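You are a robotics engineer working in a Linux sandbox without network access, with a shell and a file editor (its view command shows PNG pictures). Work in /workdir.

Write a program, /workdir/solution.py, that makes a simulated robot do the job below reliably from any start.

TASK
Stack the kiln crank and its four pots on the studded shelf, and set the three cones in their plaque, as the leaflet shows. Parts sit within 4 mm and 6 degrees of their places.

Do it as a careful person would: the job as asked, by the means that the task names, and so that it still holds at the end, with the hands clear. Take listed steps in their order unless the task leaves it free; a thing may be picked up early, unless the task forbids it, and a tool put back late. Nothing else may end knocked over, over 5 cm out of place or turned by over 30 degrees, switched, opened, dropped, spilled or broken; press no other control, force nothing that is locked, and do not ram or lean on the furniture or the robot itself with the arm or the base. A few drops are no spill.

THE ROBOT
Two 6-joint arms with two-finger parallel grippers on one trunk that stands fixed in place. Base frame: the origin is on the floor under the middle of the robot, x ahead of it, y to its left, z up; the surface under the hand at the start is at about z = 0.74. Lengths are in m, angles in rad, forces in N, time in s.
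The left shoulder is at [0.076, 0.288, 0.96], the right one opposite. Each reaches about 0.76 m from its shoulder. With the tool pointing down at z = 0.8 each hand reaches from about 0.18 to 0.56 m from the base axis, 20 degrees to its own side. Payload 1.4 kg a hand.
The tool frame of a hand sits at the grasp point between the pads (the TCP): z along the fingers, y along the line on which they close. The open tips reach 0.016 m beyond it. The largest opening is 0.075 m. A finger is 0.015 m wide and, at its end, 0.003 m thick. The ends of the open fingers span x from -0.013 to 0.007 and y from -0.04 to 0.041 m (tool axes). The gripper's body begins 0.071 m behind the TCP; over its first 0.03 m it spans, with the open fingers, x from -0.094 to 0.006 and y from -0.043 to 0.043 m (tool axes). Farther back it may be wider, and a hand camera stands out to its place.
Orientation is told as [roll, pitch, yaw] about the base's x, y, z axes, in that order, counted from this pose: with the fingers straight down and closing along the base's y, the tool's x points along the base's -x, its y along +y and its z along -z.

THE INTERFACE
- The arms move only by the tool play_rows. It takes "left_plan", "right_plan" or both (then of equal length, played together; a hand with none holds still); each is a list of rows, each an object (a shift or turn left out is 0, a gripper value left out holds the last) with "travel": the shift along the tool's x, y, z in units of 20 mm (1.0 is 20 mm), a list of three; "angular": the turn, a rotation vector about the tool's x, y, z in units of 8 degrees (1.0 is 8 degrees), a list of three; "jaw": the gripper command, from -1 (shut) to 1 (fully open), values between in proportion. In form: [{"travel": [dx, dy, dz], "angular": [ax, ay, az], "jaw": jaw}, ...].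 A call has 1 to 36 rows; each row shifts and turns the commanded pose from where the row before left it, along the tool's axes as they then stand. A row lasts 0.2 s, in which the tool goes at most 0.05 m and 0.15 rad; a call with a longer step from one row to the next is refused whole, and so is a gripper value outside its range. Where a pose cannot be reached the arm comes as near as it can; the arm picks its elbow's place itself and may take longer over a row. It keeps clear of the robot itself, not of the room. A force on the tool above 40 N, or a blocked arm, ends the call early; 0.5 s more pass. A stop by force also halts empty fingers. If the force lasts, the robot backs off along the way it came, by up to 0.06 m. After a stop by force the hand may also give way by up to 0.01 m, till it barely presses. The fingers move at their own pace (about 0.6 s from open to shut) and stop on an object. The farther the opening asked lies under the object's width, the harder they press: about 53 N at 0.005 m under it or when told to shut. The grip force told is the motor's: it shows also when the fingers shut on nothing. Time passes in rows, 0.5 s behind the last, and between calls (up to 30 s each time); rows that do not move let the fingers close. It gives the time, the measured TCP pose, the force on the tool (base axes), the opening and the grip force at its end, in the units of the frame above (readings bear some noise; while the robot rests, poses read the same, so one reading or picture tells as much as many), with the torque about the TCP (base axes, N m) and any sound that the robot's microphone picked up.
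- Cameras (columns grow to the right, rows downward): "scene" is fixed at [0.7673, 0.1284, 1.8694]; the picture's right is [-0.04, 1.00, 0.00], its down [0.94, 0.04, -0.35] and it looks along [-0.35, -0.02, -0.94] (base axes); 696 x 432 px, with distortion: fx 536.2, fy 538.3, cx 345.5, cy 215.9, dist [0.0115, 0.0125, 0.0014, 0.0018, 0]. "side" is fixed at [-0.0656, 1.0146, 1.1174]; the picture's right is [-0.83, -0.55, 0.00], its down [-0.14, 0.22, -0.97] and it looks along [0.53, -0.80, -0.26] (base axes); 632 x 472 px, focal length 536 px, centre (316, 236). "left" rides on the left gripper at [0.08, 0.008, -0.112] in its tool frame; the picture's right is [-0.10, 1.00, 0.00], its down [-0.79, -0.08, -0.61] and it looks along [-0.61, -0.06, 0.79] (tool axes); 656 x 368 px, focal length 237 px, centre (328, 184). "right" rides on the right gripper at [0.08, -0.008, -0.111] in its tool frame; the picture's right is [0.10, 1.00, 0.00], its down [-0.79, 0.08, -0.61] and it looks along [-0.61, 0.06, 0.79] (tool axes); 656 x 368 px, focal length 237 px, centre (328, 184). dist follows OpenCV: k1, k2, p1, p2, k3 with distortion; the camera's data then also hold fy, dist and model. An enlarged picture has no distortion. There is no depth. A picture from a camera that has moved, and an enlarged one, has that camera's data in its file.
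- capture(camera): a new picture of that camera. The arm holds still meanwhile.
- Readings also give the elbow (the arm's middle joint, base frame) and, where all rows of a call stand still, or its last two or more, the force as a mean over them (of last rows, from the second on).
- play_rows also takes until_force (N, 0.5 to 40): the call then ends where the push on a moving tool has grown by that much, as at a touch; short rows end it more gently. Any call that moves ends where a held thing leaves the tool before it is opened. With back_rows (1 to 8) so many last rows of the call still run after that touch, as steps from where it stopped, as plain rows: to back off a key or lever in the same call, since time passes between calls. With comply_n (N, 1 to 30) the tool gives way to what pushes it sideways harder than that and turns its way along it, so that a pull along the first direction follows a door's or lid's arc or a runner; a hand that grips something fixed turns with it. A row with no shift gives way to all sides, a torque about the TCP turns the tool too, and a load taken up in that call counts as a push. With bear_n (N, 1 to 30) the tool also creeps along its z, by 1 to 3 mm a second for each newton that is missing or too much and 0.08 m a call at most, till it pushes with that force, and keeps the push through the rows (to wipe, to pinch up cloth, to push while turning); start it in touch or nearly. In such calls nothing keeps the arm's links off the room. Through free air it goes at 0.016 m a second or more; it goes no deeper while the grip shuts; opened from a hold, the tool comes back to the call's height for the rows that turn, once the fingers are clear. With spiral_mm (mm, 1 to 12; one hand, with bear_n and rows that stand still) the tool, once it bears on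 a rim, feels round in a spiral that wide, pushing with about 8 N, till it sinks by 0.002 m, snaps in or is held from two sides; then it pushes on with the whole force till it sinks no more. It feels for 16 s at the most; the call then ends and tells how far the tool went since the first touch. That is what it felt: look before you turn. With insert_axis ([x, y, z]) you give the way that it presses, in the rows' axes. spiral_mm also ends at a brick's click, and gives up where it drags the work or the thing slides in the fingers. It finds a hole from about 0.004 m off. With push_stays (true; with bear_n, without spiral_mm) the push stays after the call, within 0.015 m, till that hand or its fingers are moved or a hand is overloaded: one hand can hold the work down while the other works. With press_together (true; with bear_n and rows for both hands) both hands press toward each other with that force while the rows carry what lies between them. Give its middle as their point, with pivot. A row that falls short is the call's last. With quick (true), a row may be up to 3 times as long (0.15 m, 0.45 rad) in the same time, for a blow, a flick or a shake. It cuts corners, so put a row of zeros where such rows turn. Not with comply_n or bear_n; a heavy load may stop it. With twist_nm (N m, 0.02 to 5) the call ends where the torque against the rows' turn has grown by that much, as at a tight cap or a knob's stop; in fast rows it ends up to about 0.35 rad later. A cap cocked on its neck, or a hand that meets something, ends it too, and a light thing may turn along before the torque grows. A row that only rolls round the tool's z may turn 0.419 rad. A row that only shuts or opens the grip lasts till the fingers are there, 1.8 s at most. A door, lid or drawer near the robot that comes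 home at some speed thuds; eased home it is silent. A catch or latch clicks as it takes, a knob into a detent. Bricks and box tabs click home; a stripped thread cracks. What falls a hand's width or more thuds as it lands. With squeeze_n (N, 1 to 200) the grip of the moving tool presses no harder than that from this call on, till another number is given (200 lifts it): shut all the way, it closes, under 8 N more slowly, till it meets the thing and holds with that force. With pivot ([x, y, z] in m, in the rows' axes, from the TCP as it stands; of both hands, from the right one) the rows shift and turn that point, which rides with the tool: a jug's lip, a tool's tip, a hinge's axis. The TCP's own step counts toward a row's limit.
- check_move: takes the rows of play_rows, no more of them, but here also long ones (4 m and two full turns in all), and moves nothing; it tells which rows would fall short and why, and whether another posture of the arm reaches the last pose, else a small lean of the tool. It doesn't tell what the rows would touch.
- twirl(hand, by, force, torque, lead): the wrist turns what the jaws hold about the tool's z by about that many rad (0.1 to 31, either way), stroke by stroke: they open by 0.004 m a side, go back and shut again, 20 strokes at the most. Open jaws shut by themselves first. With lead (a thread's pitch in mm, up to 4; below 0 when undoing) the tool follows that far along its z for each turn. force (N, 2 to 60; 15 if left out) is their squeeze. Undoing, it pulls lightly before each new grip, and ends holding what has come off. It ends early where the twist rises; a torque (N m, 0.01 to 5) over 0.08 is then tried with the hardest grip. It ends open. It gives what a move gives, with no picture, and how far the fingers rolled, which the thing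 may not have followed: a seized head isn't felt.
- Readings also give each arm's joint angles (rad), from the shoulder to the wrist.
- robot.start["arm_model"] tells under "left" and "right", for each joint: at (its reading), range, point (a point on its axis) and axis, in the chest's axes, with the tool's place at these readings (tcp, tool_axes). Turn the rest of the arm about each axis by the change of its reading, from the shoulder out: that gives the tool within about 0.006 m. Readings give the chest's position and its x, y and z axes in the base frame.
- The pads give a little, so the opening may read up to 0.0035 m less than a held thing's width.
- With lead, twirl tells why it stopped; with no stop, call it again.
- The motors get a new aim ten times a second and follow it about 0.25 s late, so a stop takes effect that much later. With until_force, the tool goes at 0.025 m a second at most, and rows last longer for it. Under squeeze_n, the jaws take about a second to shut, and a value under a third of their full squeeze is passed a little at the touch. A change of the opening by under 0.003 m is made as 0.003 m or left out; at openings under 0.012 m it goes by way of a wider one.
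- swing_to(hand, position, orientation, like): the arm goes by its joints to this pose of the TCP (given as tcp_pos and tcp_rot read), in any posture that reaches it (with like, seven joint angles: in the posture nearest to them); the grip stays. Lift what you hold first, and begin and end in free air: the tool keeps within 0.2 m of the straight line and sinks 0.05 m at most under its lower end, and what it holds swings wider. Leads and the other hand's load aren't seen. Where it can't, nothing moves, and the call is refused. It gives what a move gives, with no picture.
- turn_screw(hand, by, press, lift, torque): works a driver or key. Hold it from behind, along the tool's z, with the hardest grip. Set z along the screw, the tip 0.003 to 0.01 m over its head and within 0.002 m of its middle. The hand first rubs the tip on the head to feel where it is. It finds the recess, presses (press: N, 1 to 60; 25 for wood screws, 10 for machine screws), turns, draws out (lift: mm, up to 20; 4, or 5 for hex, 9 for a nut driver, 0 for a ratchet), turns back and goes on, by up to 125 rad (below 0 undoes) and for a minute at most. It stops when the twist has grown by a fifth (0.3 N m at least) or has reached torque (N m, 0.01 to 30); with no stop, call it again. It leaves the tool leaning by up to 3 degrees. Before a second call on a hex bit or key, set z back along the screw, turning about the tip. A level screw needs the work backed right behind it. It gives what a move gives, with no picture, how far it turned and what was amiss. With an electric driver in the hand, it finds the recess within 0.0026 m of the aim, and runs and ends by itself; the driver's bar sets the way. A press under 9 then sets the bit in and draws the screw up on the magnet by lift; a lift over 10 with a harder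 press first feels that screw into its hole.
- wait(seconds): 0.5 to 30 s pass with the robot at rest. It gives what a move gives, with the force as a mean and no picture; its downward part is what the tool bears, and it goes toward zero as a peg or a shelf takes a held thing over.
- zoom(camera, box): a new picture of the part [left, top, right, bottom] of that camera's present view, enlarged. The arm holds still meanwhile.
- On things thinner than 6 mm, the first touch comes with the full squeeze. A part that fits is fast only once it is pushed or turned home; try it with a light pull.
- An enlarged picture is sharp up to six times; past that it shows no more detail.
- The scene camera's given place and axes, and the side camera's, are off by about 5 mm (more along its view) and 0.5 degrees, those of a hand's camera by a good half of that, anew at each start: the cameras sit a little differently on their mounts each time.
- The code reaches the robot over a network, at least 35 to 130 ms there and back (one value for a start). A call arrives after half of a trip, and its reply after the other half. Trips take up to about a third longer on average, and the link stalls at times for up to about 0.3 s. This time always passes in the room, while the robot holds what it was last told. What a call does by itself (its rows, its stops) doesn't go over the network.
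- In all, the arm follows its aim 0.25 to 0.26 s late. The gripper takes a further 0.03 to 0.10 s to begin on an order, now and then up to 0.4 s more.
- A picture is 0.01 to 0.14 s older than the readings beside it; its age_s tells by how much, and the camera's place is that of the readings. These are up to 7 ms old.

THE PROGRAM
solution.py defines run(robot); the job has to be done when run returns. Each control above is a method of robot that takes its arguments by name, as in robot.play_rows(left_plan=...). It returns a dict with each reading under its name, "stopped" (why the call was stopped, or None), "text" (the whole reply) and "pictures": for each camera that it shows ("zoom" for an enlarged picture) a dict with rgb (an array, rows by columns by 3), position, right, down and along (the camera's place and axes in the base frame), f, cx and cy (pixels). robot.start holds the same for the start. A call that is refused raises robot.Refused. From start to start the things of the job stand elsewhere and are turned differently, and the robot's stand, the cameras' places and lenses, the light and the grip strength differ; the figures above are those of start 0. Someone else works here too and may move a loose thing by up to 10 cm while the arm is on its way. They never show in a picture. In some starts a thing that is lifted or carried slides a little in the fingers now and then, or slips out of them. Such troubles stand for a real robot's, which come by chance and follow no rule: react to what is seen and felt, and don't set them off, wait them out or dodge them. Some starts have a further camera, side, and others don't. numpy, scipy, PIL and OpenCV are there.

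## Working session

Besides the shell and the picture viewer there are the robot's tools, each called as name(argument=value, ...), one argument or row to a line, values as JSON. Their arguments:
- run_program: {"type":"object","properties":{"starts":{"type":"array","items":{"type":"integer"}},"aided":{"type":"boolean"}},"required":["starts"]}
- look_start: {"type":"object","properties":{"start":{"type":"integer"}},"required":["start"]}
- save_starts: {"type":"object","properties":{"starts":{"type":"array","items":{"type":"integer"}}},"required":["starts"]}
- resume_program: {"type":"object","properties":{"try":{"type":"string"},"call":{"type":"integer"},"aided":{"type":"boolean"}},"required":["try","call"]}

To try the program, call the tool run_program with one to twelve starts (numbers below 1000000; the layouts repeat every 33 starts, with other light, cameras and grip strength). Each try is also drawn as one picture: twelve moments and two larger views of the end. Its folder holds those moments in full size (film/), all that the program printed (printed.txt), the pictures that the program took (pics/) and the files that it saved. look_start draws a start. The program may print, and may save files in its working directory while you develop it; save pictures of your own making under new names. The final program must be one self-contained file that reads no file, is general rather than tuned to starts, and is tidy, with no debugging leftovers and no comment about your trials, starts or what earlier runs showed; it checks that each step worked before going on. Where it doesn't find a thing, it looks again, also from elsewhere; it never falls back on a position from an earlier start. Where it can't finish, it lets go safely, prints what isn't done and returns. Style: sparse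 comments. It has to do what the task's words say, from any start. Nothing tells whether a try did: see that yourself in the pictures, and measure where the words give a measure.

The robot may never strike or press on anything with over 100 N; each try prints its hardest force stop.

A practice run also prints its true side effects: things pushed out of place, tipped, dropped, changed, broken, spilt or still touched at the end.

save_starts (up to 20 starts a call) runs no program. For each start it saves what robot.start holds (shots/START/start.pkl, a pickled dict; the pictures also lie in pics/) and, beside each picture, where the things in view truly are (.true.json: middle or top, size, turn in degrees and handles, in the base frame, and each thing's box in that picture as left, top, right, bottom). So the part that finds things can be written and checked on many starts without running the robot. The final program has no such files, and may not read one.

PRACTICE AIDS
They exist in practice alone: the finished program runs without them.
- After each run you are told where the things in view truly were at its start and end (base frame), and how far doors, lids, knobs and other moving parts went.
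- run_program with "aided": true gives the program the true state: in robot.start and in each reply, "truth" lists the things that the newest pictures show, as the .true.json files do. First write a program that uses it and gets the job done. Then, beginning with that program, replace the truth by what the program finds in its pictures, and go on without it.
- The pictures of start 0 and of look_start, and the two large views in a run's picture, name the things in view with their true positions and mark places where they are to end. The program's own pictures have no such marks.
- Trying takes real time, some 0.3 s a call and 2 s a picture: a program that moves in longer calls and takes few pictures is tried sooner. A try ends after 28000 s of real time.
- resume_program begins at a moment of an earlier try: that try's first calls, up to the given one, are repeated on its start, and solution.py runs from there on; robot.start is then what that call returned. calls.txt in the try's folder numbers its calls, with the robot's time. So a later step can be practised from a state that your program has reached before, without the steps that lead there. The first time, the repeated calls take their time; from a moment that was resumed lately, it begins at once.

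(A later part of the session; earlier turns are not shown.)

```bash
cd /workdir && cat dev.py && cat mk.sh sm.sh build.py ed.py potmove.py falltest.py exp5.py
```

```text
# dev harness: logs calls (for replay) and traces the job's steps
import sys,pickle,time,traceback,os,glob; sys.path.insert(0,'/workdir/src'); sys.path.insert(0,'/workdir')
import job as J, sight as S, arm as A, find as F_, vision as V
from job import *
from truth import bodies_of
np.set_printoptions(precision=1,suppress=True,linewidth=200)
TROUBLES=[0]; ARMS=[]; KEEP=None; OUT=None; ROBOT=None; VIZ=None; T0=time.time()
def say(*a): print('[%d]'%ROBOT.n,*a,file=OUT,flush=True)
class Tap:
    def __init__(s,robot):
        s.r=robot; s.start=robot.start; s.Refused=robot.Refused; s.n=0; s.f=open('log.pkl','wb'); s.dump('start',{},robot.start); s.truth=robot.start.get('truth'); s.last=robot.start
    def dump(s,n,kw,r):
        r=dict(r); r['pictures']={c:{**p,'rgb':cv2.imencode('.png',np.ascontiguousarray(p['rgb']),[cv2.IMWRITE_PNG_COMPRESSION,1])[1]} for c,p in r.get('pictures',{}).items()}
        pickle.dump((n,kw,r),s.f); s.f.flush()
    def __getattr__(s,n):
        def call(**kw):
            s.n+=1
            if s.n>1150 or TROUBLES[0]>16: say('ABORT'); raise End()
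            r=getattr(s.r,n)(**kw); s.dump(n,kw,r); s.note(n,r); return r
        return call
    def note(s,n,r):
        s.truth=r.get('truth') or s.truth
        if 'time' in r:
            s.last=r
            odd=[k+':'+str(r[k]) for k in r if k not in s.start and k not in('truth',) and 'allow a turn' not in k and 'mean force' not in k and 'so far' not in k]
            if odd or r['stopped']: say('REPLY',r['stopped'],odd)
def read_log(path,want=None):
    with open(path,'rb') as f:
        for i in range(10**6):
            try: n,kw,r=pickle.load(f)
            except EOFError: return
            for p in r['pictures'].values() if want is None or i in want or i==0 else (): p['rgb']=cv2.imdecode(p['rgb'],cv2.IMREAD_UNCHANGED)
            yield n,kw,r
class End(BaseException): pass
class Replay(Tap):
    Refused=RuntimeError
    def __init__(s,path,stop=10**9,first=0): s.it=read_log(path,range(max(first-60,0),10**6)); s.start=next(s.it)[2]; s.n=0; s.truth=s.start.get('truth'); s.stop=stop
    def __getattr__(s,n):
        def call(**kw):
            kind=lambda n,kw:n if n!='play_rows' else 'grip' if 'squeeze_n' in kw else 'move'
            x=s.__dict__.pop('ahead',None) or next(s.it,None); want=kind(n,kw)
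            if n=='wait' and x and x[0]!='wait': s.ahead=x; return s.lastmove
            if x and kind(*x[:2])!='move' and want=='move' and s.__dict__.get('spare',0)<8: s.ahead=x; s.spare=s.__dict__.get('spare',0)+1; return s.lastmove
            s.spare=0; s.n+=1
            while x and kind(*x[:2])=='move' and want!='move':
                for a in ARMS: a.read(x[2]); a.carry()
                s.lastmove=x[2]; x=next(s.it,None); s.n+=1
            if x and x[0]=='play_rows': s.lastmove=x[2]
            if x is None or x[0]!=n or s.n>s.stop: say('END of replay',n,x and x[0]); raise End()
            s.note(n,x[2]); return x[2]
        return call
def wrap_method(cls,name,after=None,before=None):
    f=getattr(cls,name)
    def g(self,*a,**k):
        if before: before(self,*a,**k)
        t=time.time(); r=f(self,*a,**k)
        if after: after(self,r,time.time()-t,*a,**k)
        return r
    setattr(cls,name,g)
mm=lambda v:np.asarray(v)*1000
def on_look(s,fit,t,arm,focus=None,target=None):
    if fit is None: return say('  look FAILED',arm.hand)
    m=''
    for b in (target,arm.held):
        if b is not None: m+=' %s %s %.2f/%d'%(b.kind,mm(fit.twist(b)),*fit.support([b]))
    say('  look',arm.hand[0],mm(fit.twist(fit.eye)),'%.2f/%d'%fit.support(),m,'SUSPECT '+str([(b.kind,'%.2f/%d'%fit.support([b])) for b in s.suspects]) if s.suspects else '','%.0fs'%t)
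    if KEEP is not None: KEEP[ROBOT.n]=([(v,Eye(v.eye.p,v.eye.R)) for v in fit.views],[b.copy() for b in fit.blockers],arm.tool(),arm.held and fit.bodies.index(arm.held),arm.width)
    if VIZ and VIZ[0]<=ROBOT.n<=VIZ[1]:
        from viz import draw,tile
        tile([draw(v,fit.traces,1.5) for v in fit.views],'/workdir/tmp/v%d.png'%ROBOT.n,2)
def versus(room):
    T=bodies_of([t for t in ROBOT.truth or []]); P=[]
    for t in T:
        c=[b for b in room.all(t.kind) if np.linalg.norm((b.p-t.p)[:2])<0.03]
        if c: P.append((t,min(c,key=lambda b:np.linalg.norm((b.p-t.p)[:2]))))
    if len(P)<3: return ''
    a=np.array([t.p[:2] for t,b in P]); b=np.array([b.p[:2] for t,b in P]); a0=a-a.mean(0); b0=b-b.mean(0)
    th=math.atan2((b0[:,0]*a0[:,1]-b0[:,1]*a0[:,0]).sum(),(a0*b0).sum()); r=b0@rz(th)[:2,:2].T-a0
    return 'vs truth %d/%d shift %s turn %.1f rms %.1f max %.1f'%(len(P),len(T),mm(b.mean(0)-a.mean(0)),math.degrees(th),1000*np.sqrt((r**2).sum(1).mean()),1000*np.linalg.norm(r,axis=1).max())
def on_pick(s,m):
    g=m.take.grasp; R=g.poses[1][1]
    say('PICK',m.body.kind,m.take.arm.hand,mm(m.body.p),'->',mm(m.goal.p),'tilt %d pt %s cost %.1f+%.1f'%(round(math.degrees(math.acos(-R[2,2]))),mm(g.point),m.take.cost,m.give.cost))
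def install():
    wrap_method(Sight,'look',on_look)
    wrap_method(Sight,'survey',lambda s,r,t:say('survey %.0fs'%t,mm(s.room.corner),s.missing(),versus(s.room)))
    wrap_method(Sight,'lose',lambda s,r,t,b:say('LOST',b.kind,mm(b.p)))
    wrap_method(Sight,'admit',lambda s,r,t,b:hasattr(s,'surveyed') and say('FOUND',b.kind,mm(b.p),'lean %d'%math.degrees(b.lean)))
    wrap_method(Sight,'find_mount',lambda s,r,t,a:(setattr(s,'surveyed',1),say('mount',r,mm(a.x[PART['mount']]))))
    wrap_method(Job,'begin',lambda s,r,t:say('begun %.0fs'%t,s.sight.missing(),versus(s.room)))
    wrap_method(Job,'pick',None,on_pick); wrap_method(Job,'review',None,snap)
    wrap_method(Job,'place',lambda s,r,t,g,seat:say('PLACED',s.move.body.kind,mm(s.move.body.p-s.move.goal.p),'vs shelf',mm(s.room.one('shelf').local(s.move.body.p)),'yaw %.1f'%math.degrees(wrap(s.move.body.yaw-s.room.one('shelf').yaw,PERIODS.get(s.move.body.kind,1e-9))),'t=%.0f'%(time.time()-T0)))
    def leap(s,b,*a,f=Fit.leap):
        p,R=b.p.copy(),b.R.copy(); s0=s.support([b])[0]; r=f(s,b,*a)
        if r: say('  LEAP',b.kind,mm(b.p-p),np.degrees(log(b.R@R.T)),'%.2f->%.2f/%d'%(s0,*s.support([b])))
        return r
    Fit.leap=leap
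    wrap_method(Arm,'settle',lambda s,r,t,*a,**k:say('  settle',mm(r),'in',ROBOT.n-s.n0),lambda s,*a,**k:setattr(s,'n0',ROBOT.n))
    wrap_method(Arm,'grip',lambda s,r,t,w,*a:w==0 and say('  grip',round(s.width*1000,1),s.squeeze))
    wrap_method(Arm,'release',lambda s,r,t,w:say('  jump',mm(s.tool()[0]-s.p0)),lambda s,w:(setattr(s,'p0',s.tool()[0]),say('  release at',mm(s.held.p),'force',s.force)))
    wrap_method(Job,'inspect',lambda s,r,t,b:say('INSPECTED',b.kind,'AMISS' if b in s.amiss else '',mm(s.room.one('shelf').local(b.p)),'in',ROBOT.n-s.n0),lambda s,b:setattr(s,'n0',ROBOT.n))
    wrap_method(Arm,'shift',lambda s,r,t,p,R,**k:say('    shift miss',mm(p-s.tool()[0]),mm(log(R@s.tool()[1].T)),'droop',mm(s.droop),'F',s.force))
    f=Trouble.__init__
    Trouble.__init__=lambda s,*a:(say('TROUBLE',*a),TROUBLES.__setitem__(0,TROUBLES[0]+1),f(s,*a))[2]
class P(pickle.Pickler):
    def persistent_id(s,o):
        if isinstance(o,Tap): return 'robot'
        if isinstance(o,Shape):
            for k,v in SHAPES.items():
                if v is o: return k
class U(pickle.Unpickler):
    def persistent_load(s,k): return ROBOT if k=='robot' else SHAPES[k]
SNAPDIR='.'
def snap(job):
    ARMS[:]=job.arms
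    os.makedirs(SNAPDIR+'/snap',exist_ok=True)
    with open(SNAPDIR+'/snap/%04d.pkl'%ROBOT.n,'wb') as f: P(f).dump(job)
def run_dir(run): return sorted(glob.glob('/workdir/runs/%s*'%run),key=len)[0]
def load_snap(run,n):
    """the last snapshot at or before call n"""
    fs=[f for f in sorted(glob.glob(run_dir(run)+'/snap/*.pkl')) if int(f[-8:-4])<=n]
    if not fs: return None,0
    job=U(open(fs[-1],'rb')).load()
    job.__dict__.setdefault('studs',None); job.__dict__.setdefault('amiss',set()); job.__dict__.setdefault('shaken',set()); [a.__dict__.setdefault('bearing',False) for a in job.arms]; job.sight.__dict__.setdefault('arms',job.arms); job.sight.lost=[b for b in job.sight.lost if isinstance(b,Body)]
    return job,int(fs[-1][-8:-4])
def resumed(job):
    def run(robot):
        def make(r): J.Job=Job; job.begin=lambda:job.__dict__.pop('begin'); return job
        J.Job=make
        J.run(robot)
    return run
def main(robot,body=None,resume=None):
    global OUT,ROBOT,T0
    OUT=open('out.txt','w'); ROBOT=Tap(robot); TROUBLES[0]=0; T0=time.time()
    if not getattr(J,'installed',0): install(); J.installed=1
    if resume:
        job,n=load_snap(*resume); assert n==resume[1],n; body=resumed(job); open('base.txt','w').write('%s %d'%resume)
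    try: (body or J.run)(ROBOT)
    except End: print('dev abort')
    except Exception: say(traceback.format_exc()); print(traceback.format_exc()[-300:])
    say('took %.0fs'%(time.time()-T0))
def replay(run,first=0,last=10**9,viz=False,save=False):
    global OUT,VIZ,ROBOT,SNAPDIR
    OUT=sys.stdout; VIZ=(first,last) if viz else None; d=run_dir(run); SNAPDIR=d if save else '/tmp'
    ROBOT=Replay(d+'/log.pkl',last,first)
    if not getattr(J,'installed',0): install(); J.installed=1
    job,n=load_snap(run,first) if first or os.path.exists(d+'/base.txt') else (None,0)
    while ROBOT.n<n: ROBOT.n+=1; next(ROBOT.it)
    try: (resumed(job) if job else J.run)(ROBOT)
    except (End,Trouble): pass
    return job
if __name__=='__main__':
    a=sys.argv[1:]; flags=[x for x in a if x[0]=='-']; a=[x for x in a if x[0]!='-']
    import dev; dev.replay(a[0],*map(int,a[1:]),viz='-v' in flags,save='-s' in flags)
#!/bin/bash
# mk.sh [RUN CALL]: dev stub
if [ -n "$1" ]; then R=",resume=('$1',$2)"; fi
printf "import sys; sys.path.insert(0,'/workdir')\nimport dev\ndef run(robot): dev.main(robot$R)\n" > /workdir/solution.py
#!/bin/bash
# sm.sh RUN [from to]: summary of a run's log
awk -v a=${2:-0} -v b=${3:-99999} '{n=substr($1,2,length($1)-2)+0; if(n>=a&&n<=b) print}' /workdir/runs/$1/out.txt | grep -E "${4:-PICK|PLACED|INSPECTED|TROUBLE|LOST|FOUND|LEAP|REPLY|FAILED|SUSPECT|took|begun|survey|Error}" | sed 's/droop \[[^]]*\]//; s/  */ /g; s/\[ /[/g' | cut -c1-170
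# concatenates src/*.py into one file
import re,sys,ast
MODS='kin shapes vision find arm room plan sight job'.split()
HEAD='''"""Stacks the kiln crank and its pots on the shelf, and sets the cones in their plaque.

Edge models of the parts are fitted to the pictures. The fits keep a map of the table up to date and teach each arm
where its hand truly is; the next step always follows from what the map shows to be unfinished."""
import copy
import heapq
import math
from contextlib import suppress
from itertools import permutations, product

import cv2
import numpy as np
from scipy.spatial import ConvexHull
from scipy.spatial.distance import cdist
from scipy.spatial.transform import Rotation
'''
TITLES={'kin':'Kinematics','shapes':'Shapes of the parts','vision':'Fitting shapes to pictures','find':'Finding parts','arm':'The arms','room':'Obstacles and routes','plan':'Grasps and carries','sight':'Keeping the map','job':'The job'}
out=HEAD
for m in MODS:
    s=open(f'src/{m}.py').read()
    for l in re.findall(r'^(?:import|from) .*$',s,re.M):
        assert l.split()[1] in MODS or l in HEAD,(m,l)
    s=re.sub(r'^(import|from) .*\n','',s,flags=re.M).strip('\n')
    out+=f'\n\n# {TITLES[m]}\n\n'+('\n' if s.startswith(('def ','class ')) else '')+s+'\n'
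tree=ast.parse(out); names=[]
for n in tree.body:
    if isinstance(n,(ast.FunctionDef,ast.ClassDef)): names.append(n.name)
    if isinstance(n,ast.Assign): names+=[x.id for t in n.targets for x in ast.walk(t) if isinstance(x,ast.Name)]
print('dups',{n for n in names if names.count(n)>1})
defs=names+[f.name for n in tree.body if isinstance(n,ast.ClassDef) for f in n.body if isinstance(f,ast.FunctionDef) and f.name[0]!='_']
print('unused',[n for n in defs if len(re.findall(r'\b%s\b'%n,out))<2])
print('long lines',sum(len(l)>130 for l in out.split('\n')),'lines',out.count('\n'))
open(sys.argv[1] if len(sys.argv)>1 else 'solution.py','w').write(out)
def sub(f,a,b,n=1):
    p=f if f.endswith('.py') else f'src/{f}.py'; s=open(p).read(); assert s.count(a)>=1,(f,a); open(p,'w').write(s.replace(a,b) if n==0 else s.replace(a,b,n))
def between(f,a,b,new):
    p=f if f.endswith('.py') else f'src/{f}.py'; s=open(p).read(); i=s.index(a); j=s.index(b,i+1) if b else len(s); open(p,'w').write(s[:i]+new+s[j:])
# moves of placed pots (truth), with the step that was going on
import sys,re,numpy as np; from dev import read_log,run_dir; from truth import NAMES
for run in sys.argv[1:]:
    last={}; picks=[(int(m[1]),m[2],m[3]) for m in (re.match(r'\[(\d+)\] PICK (\w+) (\w)',l) for l in open(run_dir(run)+'/out.txt')) if m]; out=[]
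    for i,(n,kw,r) in enumerate(read_log(run_dir(run)+'/log.pkl',())):
        if not r['pictures']: continue
        doing=([k+h for c,k,h in picks if c<i] or [''])[-1]
        for t in r.get('truth') or []:
            k=NAMES.get(t['name']); c=np.r_[np.array(t['centre'])*1000,t['yaw']]
            if k not in('blue','pink','green'): continue
            if k in last and abs(c[2]-{'blue':784,'pink':853,'green':905}[k])<1.5 and abs(c[2]-last[k][0][2])<1.5:
                d=c-last[k][0]
                if np.hypot(*d[:2])>1.5 or abs(d[3])>1.5: out.append('%s %d-%d (%d,%d,%d°) %s'%(k,last[k][1],i,round(d[0]),round(d[1]),d[3],doing))
            last[k]=(c,i)
    print(run,'; '.join(out))
# can fallen parts be brought to their places? falltest.py kinds n layouts...
import os
exec(open('plantest.py').read().split('for s in map')[0])
from sight import RESTS
kinds=sys.argv[1].split(','); N=int(sys.argv[2]); stats={}
for s in map(int,sys.argv[3:]):
    class Rb: start=start(s)
    arms=[Arm(Rb,'left'),Arm(Rb,'right')]; c,B=full_map(s); room=Room(c); room.bodies=B; done=[]; rng=np.random.default_rng(s); seen=set()
    for goal,rise in seats(room):
        b=[b for b in room.all(goal.kind) if b not in done][0]; home=b.p.copy()
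        if goal.kind in kinds and (goal.kind not in seen or goal.kind=='short' and len(done)==12):
            seen.add(goal.kind)
            for ri,(h,R) in list(enumerate(RESTS[goal.kind]))[(goal.kind not in CONES):]:
                for n in range(N):
                    for _ in range(200):
                        b.p=home+(goal.p-home)*rng.uniform(0,1)+rng.normal(0,0.05,3); b.p[2]=TABLE+h; b.R=rz(rng.uniform(0,6.28))@R
                        cover=b.shape.cover.copy(); cover[:,:3]=b.at(cover[:,:3])
                        if room.on_table(cover,0.0).all() and room.gaps(cover[None],[b]).min()>0: break
                    else: continue
                    msg='%s %d at %s yaw %d:'%(goal.kind,ri,(b.p[:2]*1000).round(),math.degrees(math.atan2(b.R[1,2],b.R[0,2]))); ok=0; placed=[]
                    for i in range(4):
                        t0=time.time(); m=plan_aside(room,arms,b) if b.lean>0.4 and b.kind in FALLEN_GRASPS else plan_move(room,arms,[b],goal,[],placed); msg+=' (%.0fs)'%(time.time()-t0)
                        if m is None: msg+=' NONE(takes %s)'%[len(stances(room,a,b,FALLEN_GRASPS.get(b.kind,GRASPS[b.kind]),0.04,[b])) for a in arms]; break
                        g=m.take.grasp; msg+=' %s%d:%.0f+%.0f'%(m.take.arm.hand[0].upper(),round(math.degrees(math.acos(-g.poses[1][1][2,2]))),m.take.cost,m.give.cost)
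                        b.p,b.R=m.goal.p.copy(),m.goal.R.copy(); placed.append(b)
                        if m.goal is goal: ok=1; break
                    stats.setdefault((goal.kind,ri),[]).append(ok)
                    if not ok or os.environ.get('V'): print(s,msg,flush=True)
        b.p,b.R=goal.p,goal.R; done.append(b)
for k,v in stats.items(): print(k,sum(v),len(v))
# repeated set-downs of the second setter with different releases
import sys; sys.path.insert(0,'/workdir')
import dev; from dev import *
from truth import NAMES
def state(robot,arm):
    r=robot.capture(camera=arm.hand); S=[]
    for t in r['truth']:
        k=NAMES[t['name']]; c=np.array(t['centre'])*1000
        if k in('pink','green','tall','short','setter') and c[2]>795: S.append((k,c,t['yaw']))
    return S
def diff(A,B):
    out=[]
    for k,c,y in A:
        m=[(np.linalg.norm(c-c2),c2,y2) for k2,c2,y2 in B if k2==k]
        if not m: continue
        d,c2,y2=min(m,key=lambda x:x[0]); dy=(y2-y+180)%360-180
        if k=='setter' and c[2]>870: out.append('top%s'%(c2-c).round().astype(int).tolist()+'z%d'%round(c[2]))
        elif d>1.8 or abs(dy)>2.5: out.append('%s%d:%.0f/%d'%(k[:2],c[2],d,dy))
    return ' '.join(out)
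def make(plan,seed=0):
    def experiment(job,arm,robot):
        rng=np.random.default_rng(seed); body=arm.held; goal=[g for g,p in job.steps() if p is None][0]
        R=rz(goal.yaw+wrap(body.yaw-goal.yaw+0,2*math.pi/3)*0+round((body.yaw-goal.yaw)/(2*math.pi/3))*2*math.pi/3)
        loaded,bare=arm.droop.copy(),arm.bare_droop.copy()
        jaw=lambda w:2*w/OPEN-1; C=None
        for n,(v,size) in enumerate(plan):
            a=n*2.399+seed; off=size*np.r_[math.cos(a),math.sin(a),0]
            over=lambda h:arm.tool_for(goal.p+off+h*UP,R)
            arm.droop=loaded; arm.shift(*over(0.006),gain=0)
            arm.shift(*over(0.0),pace=0.15,gain=0)
            if 'hover' not in v:
                arm.droop=bare; arm.shift(*over(-0.002),pace=0.15,gain=0)
            A=state(robot,arm); p0=arm.tool()[0]; ws=[]
            def g(w,s):
                t=robot.last['time']; arm.play([],jaw=jaw(w),squeeze_n=s); ws.append('%.1f/%.0fN/%.1fs'%(arm.width*1000,arm.squeeze,robot.last['time']-t))
            if 'cage' in v: g(0.0226,45); robot.wait(seconds=0.7)
            if 'slow' in v: g(0,1); g(0.031,1)
            g(0.031,200); p1=arm.tool()[0]
            robot.wait(seconds=1.0); C0,C=C,state(robot,arm)
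            say('EXP',n,v,'off',mm(off[:2]),'jump',mm(p1-p0),ws if n%10==0 else '','| pre',diff(C0,A) if C0 else '','| open',diff(A,C))
            top=[(c,y) for k,c,y in C if k=='setter' and abs(c[2]-884)<2]
            if not top or any(k=='pink' and c[2]>854.5 for k,c,y in C): say('EXPLODED'); break
            arm.droop=bare; held=arm.held; arm.held=None; arm.settle(*arm.tool_for(goal.p,R),0.0008,0.0012,tries=2); arm.held=held
            arm.play([],jaw=-1,squeeze_n=5); arm.play([],jaw=-1,squeeze_n=45)
        raise End()
    return experiment
def run(robot,run,call,plan,seed=0):
    exp=make(plan,seed); box={}
    f=Arm.shift
    def shift(arm,p,R,pace=0.4,**k):
        if pace==0.15 and not box.get('on') and arm.held is not None and arm.held.kind=='setter':
            f(arm,p,R,pace,**k); box['on']=1; exp(box['job'],arm,dev.ROBOT)
        return f(arm,p,R,pace,**k)
    Arm.shift=shift
    g=Job.place
    def place(job,*a): box['job']=job; return g(job,*a)
    Job.place=place
    dev.main(robot,resume=(run,call))
```

```bash
cd /workdir && sed -n 1,140p src/shapes.py && grep -n "class Body" -A40 src/shapes.py
```

```text
from kin import *

TABLE = 0.74
PAINT = 0.0013  # the table's coat hides this much of what stands on it
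STEP = 0.0006
RING = 0.072
PLATE, SHELF_TOP, PEG = 0.012, 0.016, 0.0201
THIRDS = [math.pi / 2 + k * 2 * math.pi / 3 for k in range(3)]
STUDS = [RING * np.array([math.cos(a), math.sin(a), 0.0]) for a in THIRDS]
FINGER = [(0.0163, -0.0055, 0.0027), (-0.012, -0.029, 0.0075), (-0.058, -0.094, 0.029), (-0.068, -0.094, 0.029)]
FINGER_EDGES = [(0.0052, 0.0027, 0.0163), (0.0056, 0.0075, -0.0117), (0.0055, 0.0236, -0.05), (0.0039, 0.0004, 0.0164),
                (-0.0072, -0.0002, 0.0135), (-0.0434, 0.0015, -0.0288)]


def polygon(r, n, turn=0.0, at=(0.0, 0.0)):
    a = turn + np.arange(n) * 2 * math.pi / n
    return np.c_[np.cos(a), np.sin(a)] * r + np.asarray(at)[:2]


def oblong(hx, hy, at=(0.0, 0.0), turn=0.0):
    corners = np.array([[hx, hy], [-hx, hy], [-hx, -hy], [hx, -hy]])
    return corners @ rz(turn)[:2, :2].T + np.asarray(at)[:2]


def lifted(xy, z):
    return np.c_[xy, np.full(len(xy), z)]


def arc_rows(at, z, r, first=0.0, last=2 * math.pi, ink=0.0):
    a = np.arange(first, last, STEP / r)
    c, s = np.cos(a), np.sin(a)
    return np.c_[at[0] + r * c, at[1] + r * s, 0 * a + z, -s, c, 0 * a, 0 * a + ink]


class Solid:
    """The convex hull of some points, as planes."""

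    def __init__(self, corners):
        self.corners = np.asarray(corners, float)
        planes = ConvexHull(self.corners).equations
        self.planes = planes[np.unique(planes.round(5), axis=0, return_index=True)[1]]
        self.middle = (self.corners.min(0) + self.corners.max(0)) / 2
        self.radius = np.linalg.norm(self.corners - self.middle, axis=1).max()

    def depth(self, pts):
        """Distance outside (a lower bound near corners), negative inside."""
        return (self.planes[:, :3] @ pts.T + self.planes[:, 3:]).max(0)

    def hides(self, eye, pts, grow):
        """Which sight lines from eye to pts pass through the solid."""
        ray = pts - eye
        length = np.linalg.norm(ray, axis=1)
        along = np.clip(ray @ (self.middle - eye) / length ** 2, 0, 1)
        near = np.linalg.norm(eye + along[:, None] * ray - self.middle, axis=1) < self.radius + 0.005
        if near.any():
            start = self.planes[:, :3] @ eye + self.planes[:, 3] - grow
            rate = ray[near] @ self.planes[:, :3].T
            t = -start / np.where(np.abs(rate) < 1e-12, 1e-12, rate)
            enter = np.maximum(np.where(rate < 0, t, -1e9).max(1), 0)
            leave = np.minimum(np.where(rate >= 0, t, 1e9).min(1), 1)
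            near[near] = enter < leave
        return near


class Shape:
    """Edges, turned walls and convex solids of a part, in its own frame (origin under its middle)."""

    def __init__(self):
        self.rows, self.ridges, self.rims, self.walls, self.balls, self.solids = [], [], [], [], [], []

    def line(self, a, b, ink=0.0, trim=0.0):
        a, b = np.asarray(a, float), np.asarray(b, float)
        length, d = np.linalg.norm(b - a), unit(b - a)
        s = np.arange(trim + STEP / 2, length - trim, STEP)[:, None]
        self.rows.append(np.c_[a + s * d, np.tile(d, (len(s), 1)), np.full(len(s), ink)])

    def ridge(self, a, b, planes, shows):
        """An edge that shows only where the faces beside it are turned to the eye in a certain way."""
        self.line(a, b, trim=0.0005)
        self.ridges.append((self.rows.pop(), planes[np.abs(planes @ np.r_[(a + b) / 2, 1]) < 1e-6], shows))

    def outline(self, xy, z, ink=0.0, trim=0.001):
        pts = lifted(xy, z)
        for a, b in zip(pts, np.roll(pts, -1, 0)):
            self.line(a, b, ink, trim)

    def arc(self, *args, **options):
        self.rows.append(arc_rows(*args, **options))

    def prism(self, xy, z0, z1, top=None):
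        self.solids.append(Solid(np.vstack([lifted(xy, z0), lifted(xy if top is None else top, z1)])))

    def turned(self, at, z0, z1, r0, r1):
        self.walls.append((at[0], at[1], z0, z1, r0, r1))
        self.prism(polygon(r0, 14, 0, at), z0, z1, polygon(r1, 14, 0, at))

    def slab(self, hx, hy, height, corner, at=(0.0, 0.0), dip=0.0):
        inner = oblong(hx - corner, hy - corner, at)
        for z in (0.0, height):
            self.outline(oblong(hx, hy, at), z, trim=corner)
        for k, c in enumerate(inner):
            self.arc(c, height, corner, k * math.pi / 2, (k + 1) * math.pi / 2)
            self.walls.append((*c, 0.002, height - 0.002, corner, corner))
        self.prism(np.vstack([polygon(corner, 8, 0, c) for c in inner]), 0, height - dip)

    def peg(self, at, z0, z1, z2, r, tip):
        self.turned(at, z0, z1, r, r)
        self.turned(at, z1, z2, r, tip)
        self.arc(at, z0, r)
        self.arc(at, z2, tip)

    def done(self):
        self.edges = np.vstack(self.rows)
        self.corners = np.vstack([s.corners for s in self.solids])
        self.height = self.corners[:, 2].max()
        self.radius = np.hypot(*self.corners[:, :2].T).max()
        self.cover = ball_cover(self)
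        return self

    def contours(self, eye):
        """Edge samples (point, tangent, ink width), with the outlines of round walls as seen from eye."""
        rows = [self.edges]
        rows += [ridge for ridge, planes, shows in self.ridges if shows(planes @ np.r_[eye, 1] / np.linalg.norm(eye))]
        for inner, outer, z, crest in self.rims:
            for k, r in enumerate(np.linspace(inner, outer, 3)):
                ring = arc_rows((0, 0), z + crest * (k == 1), r)
                tip = (ring[:, :2] @ eye[:2] / r - r) * 2 * crest / (outer - inner)
                bevels = [eye[2] - z + sign * tip > 0.08 * np.linalg.norm(eye) for sign in (-1, 1)]
                rows.append(ring[bevels[0] != bevels[1] if k == 1 else bevels[k // 2]])
        for x, y, z0, z1, r0, r1 in self.walls:
            z = np.arange(z0 + STEP / 2, z1, STEP)
            slope = (r1 - r0) / (z1 - z0)
            r = r0 + slope * (z - z0)
            c = (r0 + slope * (eye[2] - z0)) / max(math.hypot(eye[0] - x, eye[1] - y), 1e-6)
            for sign in (1, -1) if abs(c) < 1 else ():
                a = math.atan2(eye[1] - y, eye[0] - x) + sign * math.acos(c)
                d = unit(np.array([slope * math.cos(a), slope * math.sin(a), 1.0]))
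                rows.append(np.c_[x + r * math.cos(a), y + r * math.sin(a), z, np.tile(d, (len(z), 1)), 0 * z])
        for z, r, squash, z0, z1 in self.balls:
            scale = np.array([r, r, r * squash])
269:class Body:
270-    """A shape at a pose in the room."""
271-
272-    def __init__(self, kind, shape, p, R=None):
273-        self.kind, self.shape = kind, shape
274-        self.p, self.R = np.array(p, float), np.eye(3) if R is None else np.array(R, float)
275-        self.doubt = np.zeros(6)
276-
277-    @property
278-    def yaw(self):
279-        return math.atan2(self.R[1, 0], self.R[0, 0])
280-
281-    @property
282-    def lean(self):
283-        return math.acos(min(self.R[2, 2], 1.0))
284-
285-    def at(self, local):
286-        return np.asarray(local) @ self.R.T + self.p
287-
288-    def local(self, pts):
289-        return (np.asarray(pts) - self.p) @ self.R
290-
291-    def copy(self, p=None, R=None):
292-        return Body(self.kind, self.shape, self.p if p is None else p, self.R if R is None else R)
293-
294-
295-SHAPES = {
296-    'shelf': make_shelf(), 'setter': make_setter(), 'tall': make_pillar(0.07), 'short': make_pillar(0.04),
297-    'blue': make_pot(0.0561, 0.027, 0.0228, 0.0255, 0.0033, 0.0015), 'pink': make_pot(0.0301, 0.0281, 0.024, 0.0255, 0.0024, 0.0015),
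298-    'yellow': make_bowl(),
299-    'plaque': make_holder(0.045, 0.0151, 0.0159, 0.028, 0.01005, (0.0108, 0.0033, 0.0085)), 'rack': make_holder(0.055, 0.02, 0.0158, 0.036, 0.0106),
300-    'red': make_cone(),
301-}
302-SHAPES.update(green=SHAPES['pink'], teal=SHAPES['red'], purple=SHAPES['red'])
```

```bash
cd /workdir && sed -n 140,262p src/shapes.py; cat src/kin.py; cat truth.py
```

```text
            scale = np.array([r, r, r * squash])
            e = (eye - z * UP) / scale
            u = unit(np.cross(e, [0.3, 0.2, 0.1]))
            v = unit(np.cross(e, u))
            a = np.arange(0, 2 * math.pi, STEP / r)[:, None]
            pts = (e / (e @ e) + math.sqrt(1 - 1 / (e @ e)) * (np.cos(a) * u + np.sin(a) * v)) * scale + z * UP
            tan = (np.cos(a) * v - np.sin(a) * u) * scale / r
            rows.append(np.c_[pts, tan, 0 * a][(pts[:, 2] > z0) & (pts[:, 2] < z1)])
        return np.vstack(rows)


def make_shelf(hx=0.0999, hy=0.113, shift=-0.0228, top=0.016, circle=0.0314, ring=RING, place=-0.1025, px=0.0496, py=0.0183,
               r=0.0055, tip=0.003, z1=0.0037, z2=0.008):
    s = Shape()
    s.slab(hx, hy, top, 0.008, (0, shift))
    s.arc((0, 0), top, circle, ink=0.001)
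    s.outline(oblong(px, py, (0, place)), top, ink=0.001, trim=0.002)
    for at in STUDS:
        s.peg(at * ring / RING, top, top + z1, top + z2, r, tip)
    return s.done()


def make_pillar(body, r=0.0124, peg=0.0055, tip=0.003, z1=0.016, z2=PEG):
    s = Shape()
    s.turned((0, 0), 0, body, r, r)
    s.arc((0, 0), 0, r)
    s.arc((0, 0), body, r)
    s.peg((0, 0), body, body + z1, body + z2, peg, tip)
    return s.done()


def make_pot(height, r, inner, foot, heel, crest):
    s = Shape()
    s.turned((0, 0), 0, heel, foot, r)
    s.turned((0, 0), heel, height, r, r)
    s.arc((0, 0), 0, foot)
    s.rims.append((inner, r, height, crest))
    return s.done()


def make_bowl(height=0.0418, r=0.0279, middle=0.0234, squash=1.044, mouth=0.0204, foot=0.0163):
    s = Shape()
    s.balls.append((middle, r, squash, 0.002, height - 0.001))
    s.arc((0, 0), 0, foot)
    s.arc((0, 0), height, mouth)
    levels = np.linspace(0, height - 0.001, 6)
    radii = r * np.sqrt(np.clip(1 - ((levels - middle) / (r * squash)) ** 2, 0.1, 1))
    s.solids.append(Solid(np.vstack([lifted(polygon(a, 12), z) for z, a in zip(levels, radii)])))
    return s.done()


def make_setter(top=PLATE, hub=0.0309, half=0.0111, eye=0.0154, hole=0.0067, ring=RING):
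    s = Shape()
    s.prism(polygon(hub, 20), 0, top)
    gap, neck = math.asin(half / hub) + 0.04, math.asin(half / eye) + 0.08
    for a, at in zip(THIRDS, STUDS):
        at = at * ring / RING
        s.prism(oblong(ring / 2, half, at / 2, a), 0, top)
        s.prism(polygon(eye, 14, 0, at), 0, top)
        s.arc(at, top, hole)
        for z in (0, top):
            s.arc((0, 0), z, hub, a + gap, a + 2 * math.pi / 3 - gap)
            s.arc(at, z, eye, a - math.pi + neck, a + math.pi - neck)
            for y in (half, -half):
                s.line(rz(a) @ [hub, y, z], rz(a) @ [ring - 0.0115, y, z])
    return s.done()


def make_holder(hx, hy, top, pitch, socket, label=None, shift=0.002, rim=0.0024, dip=0.0012, corner=0.004):
    s = Shape()
    s.slab(hx, hy, top, corner, dip=dip)
    for x in (-pitch, 0, pitch):
        low, high = (lifted(polygon(r, 3, -math.pi / 2, (x, shift)), z) for r, z in ((socket, top - dip), (socket + rim, top)))
        bevels = Solid(np.vstack([low, high])).planes
        bevels = bevels[np.abs(bevels[:, 2]) < 0.99]
        for k in range(3):
            s.ridge(low[k - 1], low[k], bevels, lambda facing: facing[0] < -0.15)
            s.ridge(high[k - 1], high[k], bevels, lambda facing: facing[0] >= -0.15)
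        if label:
            corners = np.insert(oblong(*label[:2], (x, label[2])), 1, -hy - 0.0003, axis=1)
            for k in range(4):
                s.line(corners[k - 1], corners[k], trim=0.0005)
    return s.done()


def make_cone(height=0.06, foot=0.00866, tip=0.00375):
    s = Shape()
    low, high = polygon(foot, 3, -math.pi / 2), polygon(tip, 3, -math.pi / 2)
    s.prism(low, 0, height, high)
    s.outline(low, 0)
    s.outline(high, height, trim=0.0005)
    for a, b in zip(lifted(low, 0), lifted(high, height)):
        s.ridge(a, b, s.solids[0].planes, lambda facing: facing.min() < 0 < facing.max() or facing.min() > 0.3)
    return s.done()


def finger_corners(width, side, rows):
    return np.array([(x, side * (width / 2 + t), z) for x, t, z in rows])


def make_finger_edges(width):
    s = Shape()
    for side in (-1, 1):
        c = finger_corners(width, side, FINGER_EDGES)
        for a, b in ((0, 1), (1, 2), (3, 4), (4, 5)):
            s.line(c[a], c[b], trim=0.002)
        s.line(c[0], c[3], trim=0.0006)
    s.edges = np.vstack(s.rows)
    return s


def make_gripper(width):
    s = Shape()
    for side in (-1, 1):
        levels = [finger_corners(width, side, [(x, t, z) for x in (far, 0.0056) for t in (0, thick)])
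                  for z, far, thick in FINGER]
        s.solids += [Solid(np.vstack(levels[:2])), Solid(np.vstack(levels[1:]))]
    s.prism(oblong(0.05, 0.046, (-0.044, 0)), -0.09, -0.062)
    return s


def ball_cover(shape):
    """Small balls over a part, in its own frame."""
import math
import numpy as np
import cv2
from scipy.spatial import ConvexHull
from scipy.spatial.distance import cdist
from scipy.spatial.transform import Rotation

R0 = np.diag([-1.0, 1.0, -1.0])
UP = np.array([0.0, 0.0, 1.0])
SIDE = {'left': 1.0, 'right': -1.0}
UPPER, FORE, BEND, WRIST, SHOULDER = 0.264, 0.25224, 0.24017, 0.074, 0.02
TO_WRIST = np.array([-0.044, 0.0, -0.1663])
LOW = np.array([-2.5, -1.535, BEND + 0.2, -1.535, -1.535, -2.059])  # a straighter elbow is sluggish
HIGH = np.array([2.5, 2.059, 3.054, 1.535, 1.535, 2.059])


def about(axis, angle):
    R = np.zeros(np.shape(angle) + (3, 3))
    i, j = (axis + 1) % 3, (axis + 2) % 3
    R[..., axis, axis] = 1
    R[..., i, i] = R[..., j, j] = np.cos(angle)
    R[..., j, i] = np.sin(angle)
    R[..., i, j] = -R[..., j, i]
    return R


def rx(angle):
    return about(0, angle)


def ry(angle):
    return about(1, angle)


def rz(angle):
    return about(2, angle)


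def exp(v):
    return cv2.Rodrigues(np.asarray(v, float))[0]


def log(R):
    return Rotation.from_matrix(R).as_rotvec()


def unit(v):
    return v / np.linalg.norm(v)


def wrap(a, period=2 * math.pi):
    return (a + period / 2) % period - period / 2


def tool_rot(yaw, tilt=0.0, roll=0.0):
    """Tool axes with the fingers leaning toward yaw by tilt."""
    return rz(yaw) @ ry(-tilt) @ rx(roll) @ R0


def read_rot(rpy):
    return rz(rpy[2]) @ ry(rpy[1]) @ rx(rpy[0]) @ R0


def arm_root(hand):
    return np.array([0.06, 0.3 * SIDE[hand], 0.96])


def chain(hand, q):
    """Joint points, joint axes, tool place and tool axes at the six joint angles (or at many sets of them)."""
    az, a, b, c, sway, roll = np.moveaxis(q, -1, 0)
    A = rz(az)
    out, across = A[..., 0], A[..., 1]
    root = arm_root(hand) + 0 * out
    shoulder = root + SHOULDER * out
    elbow = shoulder + UPPER * (A @ ry(a))[..., 2]
    wrist = elbow + FORE * (A @ ry(a + b - BEND))[..., 2]
    B = A @ ry(a + b + c - math.pi)
    centre = wrist - WRIST * B[..., 2]
    C = B @ rx(sway)
    R = C @ rz(roll) @ R0
    points = np.array([root, shoulder, elbow, wrist, centre, centre])
    axes = np.array([A[..., 2], across, across, across, B[..., 0], C[..., 2]])
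    return points, axes, centre - R @ TO_WRIST, R


def fk(hand, q):
    return chain(hand, q)[2:]


def jacobian(hand, q):
    points, axes, p, _ = chain(hand, q)
    return np.vstack([np.cross(axes, p - points).T, axes.T])


def ik(hand, p, R):
    """Joint angles for tool poses (elbow up); not a number where one is too far."""
    x, y, z = np.moveaxis(p + R @ TO_WRIST - arm_root(hand), -1, 0)
    az = np.arctan2(y, x)
    M = rz(-az) @ R @ R0
    lean = np.arctan2(M[..., 0, 2], M[..., 2, 2])
    sway = -np.arcsin(np.clip(M[..., 1, 2], -1, 1))
    roll = np.arctan2(M[..., 1, 0], M[..., 1, 1])
    u = np.hypot(x, y) - SHOULDER + WRIST * np.sin(lean)
    v = z + WRIST * np.cos(lean)
    c = (u * u + v * v - UPPER ** 2 - FORE ** 2) / (2 * UPPER * FORE)
    e = np.arccos(np.where(np.abs(c) < 1, c, np.nan))
    a = np.arctan2(u, v) - np.arctan2(FORE * np.sin(e), UPPER + FORE * np.cos(e))
    return np.stack([az, a, e + BEND, lean + math.pi - a - e - BEND, sway, roll], -1)


def within(q, margin):
    return ((q > LOW + margin * np.array([1, 1, 3, 1, 1, 1])) & (q < HIGH - margin)).all(-1)


def read_joints(hand, reply):
    j, s = reply[hand + '_joint angles'], SIDE[hand]
    return np.array([-s * j[0], j[1], j[3], j[4], s * (j[5] - math.pi / 2), s * j[6]])
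from devlib import *
from viz import *
import json
NAMES={'studded kiln shelf':'shelf','blue sake cup':'blue','tall crank pillar':'tall','short crank pillar':'short','three-armed setter':'setter','pink ramekin':'pink','green ramekin':'green'}
def bodies_of(things):
    out=[]
    for t in things:
        k=NAMES.get(t['name'])
        if not k: continue
        R=rz(np.radians(t['yaw'])); p=np.array(t['centre'],float); p[2]=TABLE
        p=p+R@{'shelf':[0,0.0222,0],'setter':[0,-0.018,0]}.get(k,[0,0,0]); out.append(Body(k,SHAPES[k],p,R))
    return out
def truth(s):
    seen={}
    for c in('scene','side','left','right'):
        try:
            for t in json.load(open(f'shots/{s}/pics/000_{c}.true.json'))['things']: seen[(t['name'],tuple(t['centre']))]=t
        except FileNotFoundError: pass
    return bodies_of(seen.values())
def undist(p,k=1):
    p=dict(p)
    K=np.array([[p['f'],0,p['cx']-0.5],[0,p.get('fy',p['f']),p['cy']-0.5],[0,0,1]]); K2=np.array([[p['f']*k,0,p['cx']*k-0.5],[0,p['f']*k,p['cy']*k-0.5],[0,0,1]]); h,w=p['rgb'].shape[:2]
    m=cv2.initUndistortRectifyMap(K,np.array(p.get('dist',[0]*5),float),None,K2,(int(w*k),int(h*k)),cv2.CV_32FC1)
    p['rgb']=cv2.remap(p['rgb'],*m,cv2.INTER_CUBIC); p['f']*=k; p['cx']*=k; p['cy']*=k
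    return p
def start(s): return pickle.load(open(f'shots/{s}/start.pkl','rb'))
if __name__=='__main__':
    print(json.load(open('shots/3/pics/000_scene.true.json'))['things'][1])
    E={}
    for s in range(33):
        B=truth(s); p=undist(start(s)['pictures']['scene'],2); v=View(p,eye_of(p)); F=Fit([v],B,{},spread_of(0.008,0.012,0.012,0.012))
        F.sweep(v.eye,grid(0,0,(0.02,0.02),(0.03,0.0025),(0.03,0.0025),(0.03,0.015)),3); F.settle((6,4,4,3,2)); E[s]=(v.eye.p,v.eye.R); print(s,len(B),(F.twist(v.eye)*1000).round(0),'%.2f'%F.support()[0],end='\n' if s%2 else ' | ')
    pickle.dump(E,open('tmp/eyes.pkl','wb'))
```

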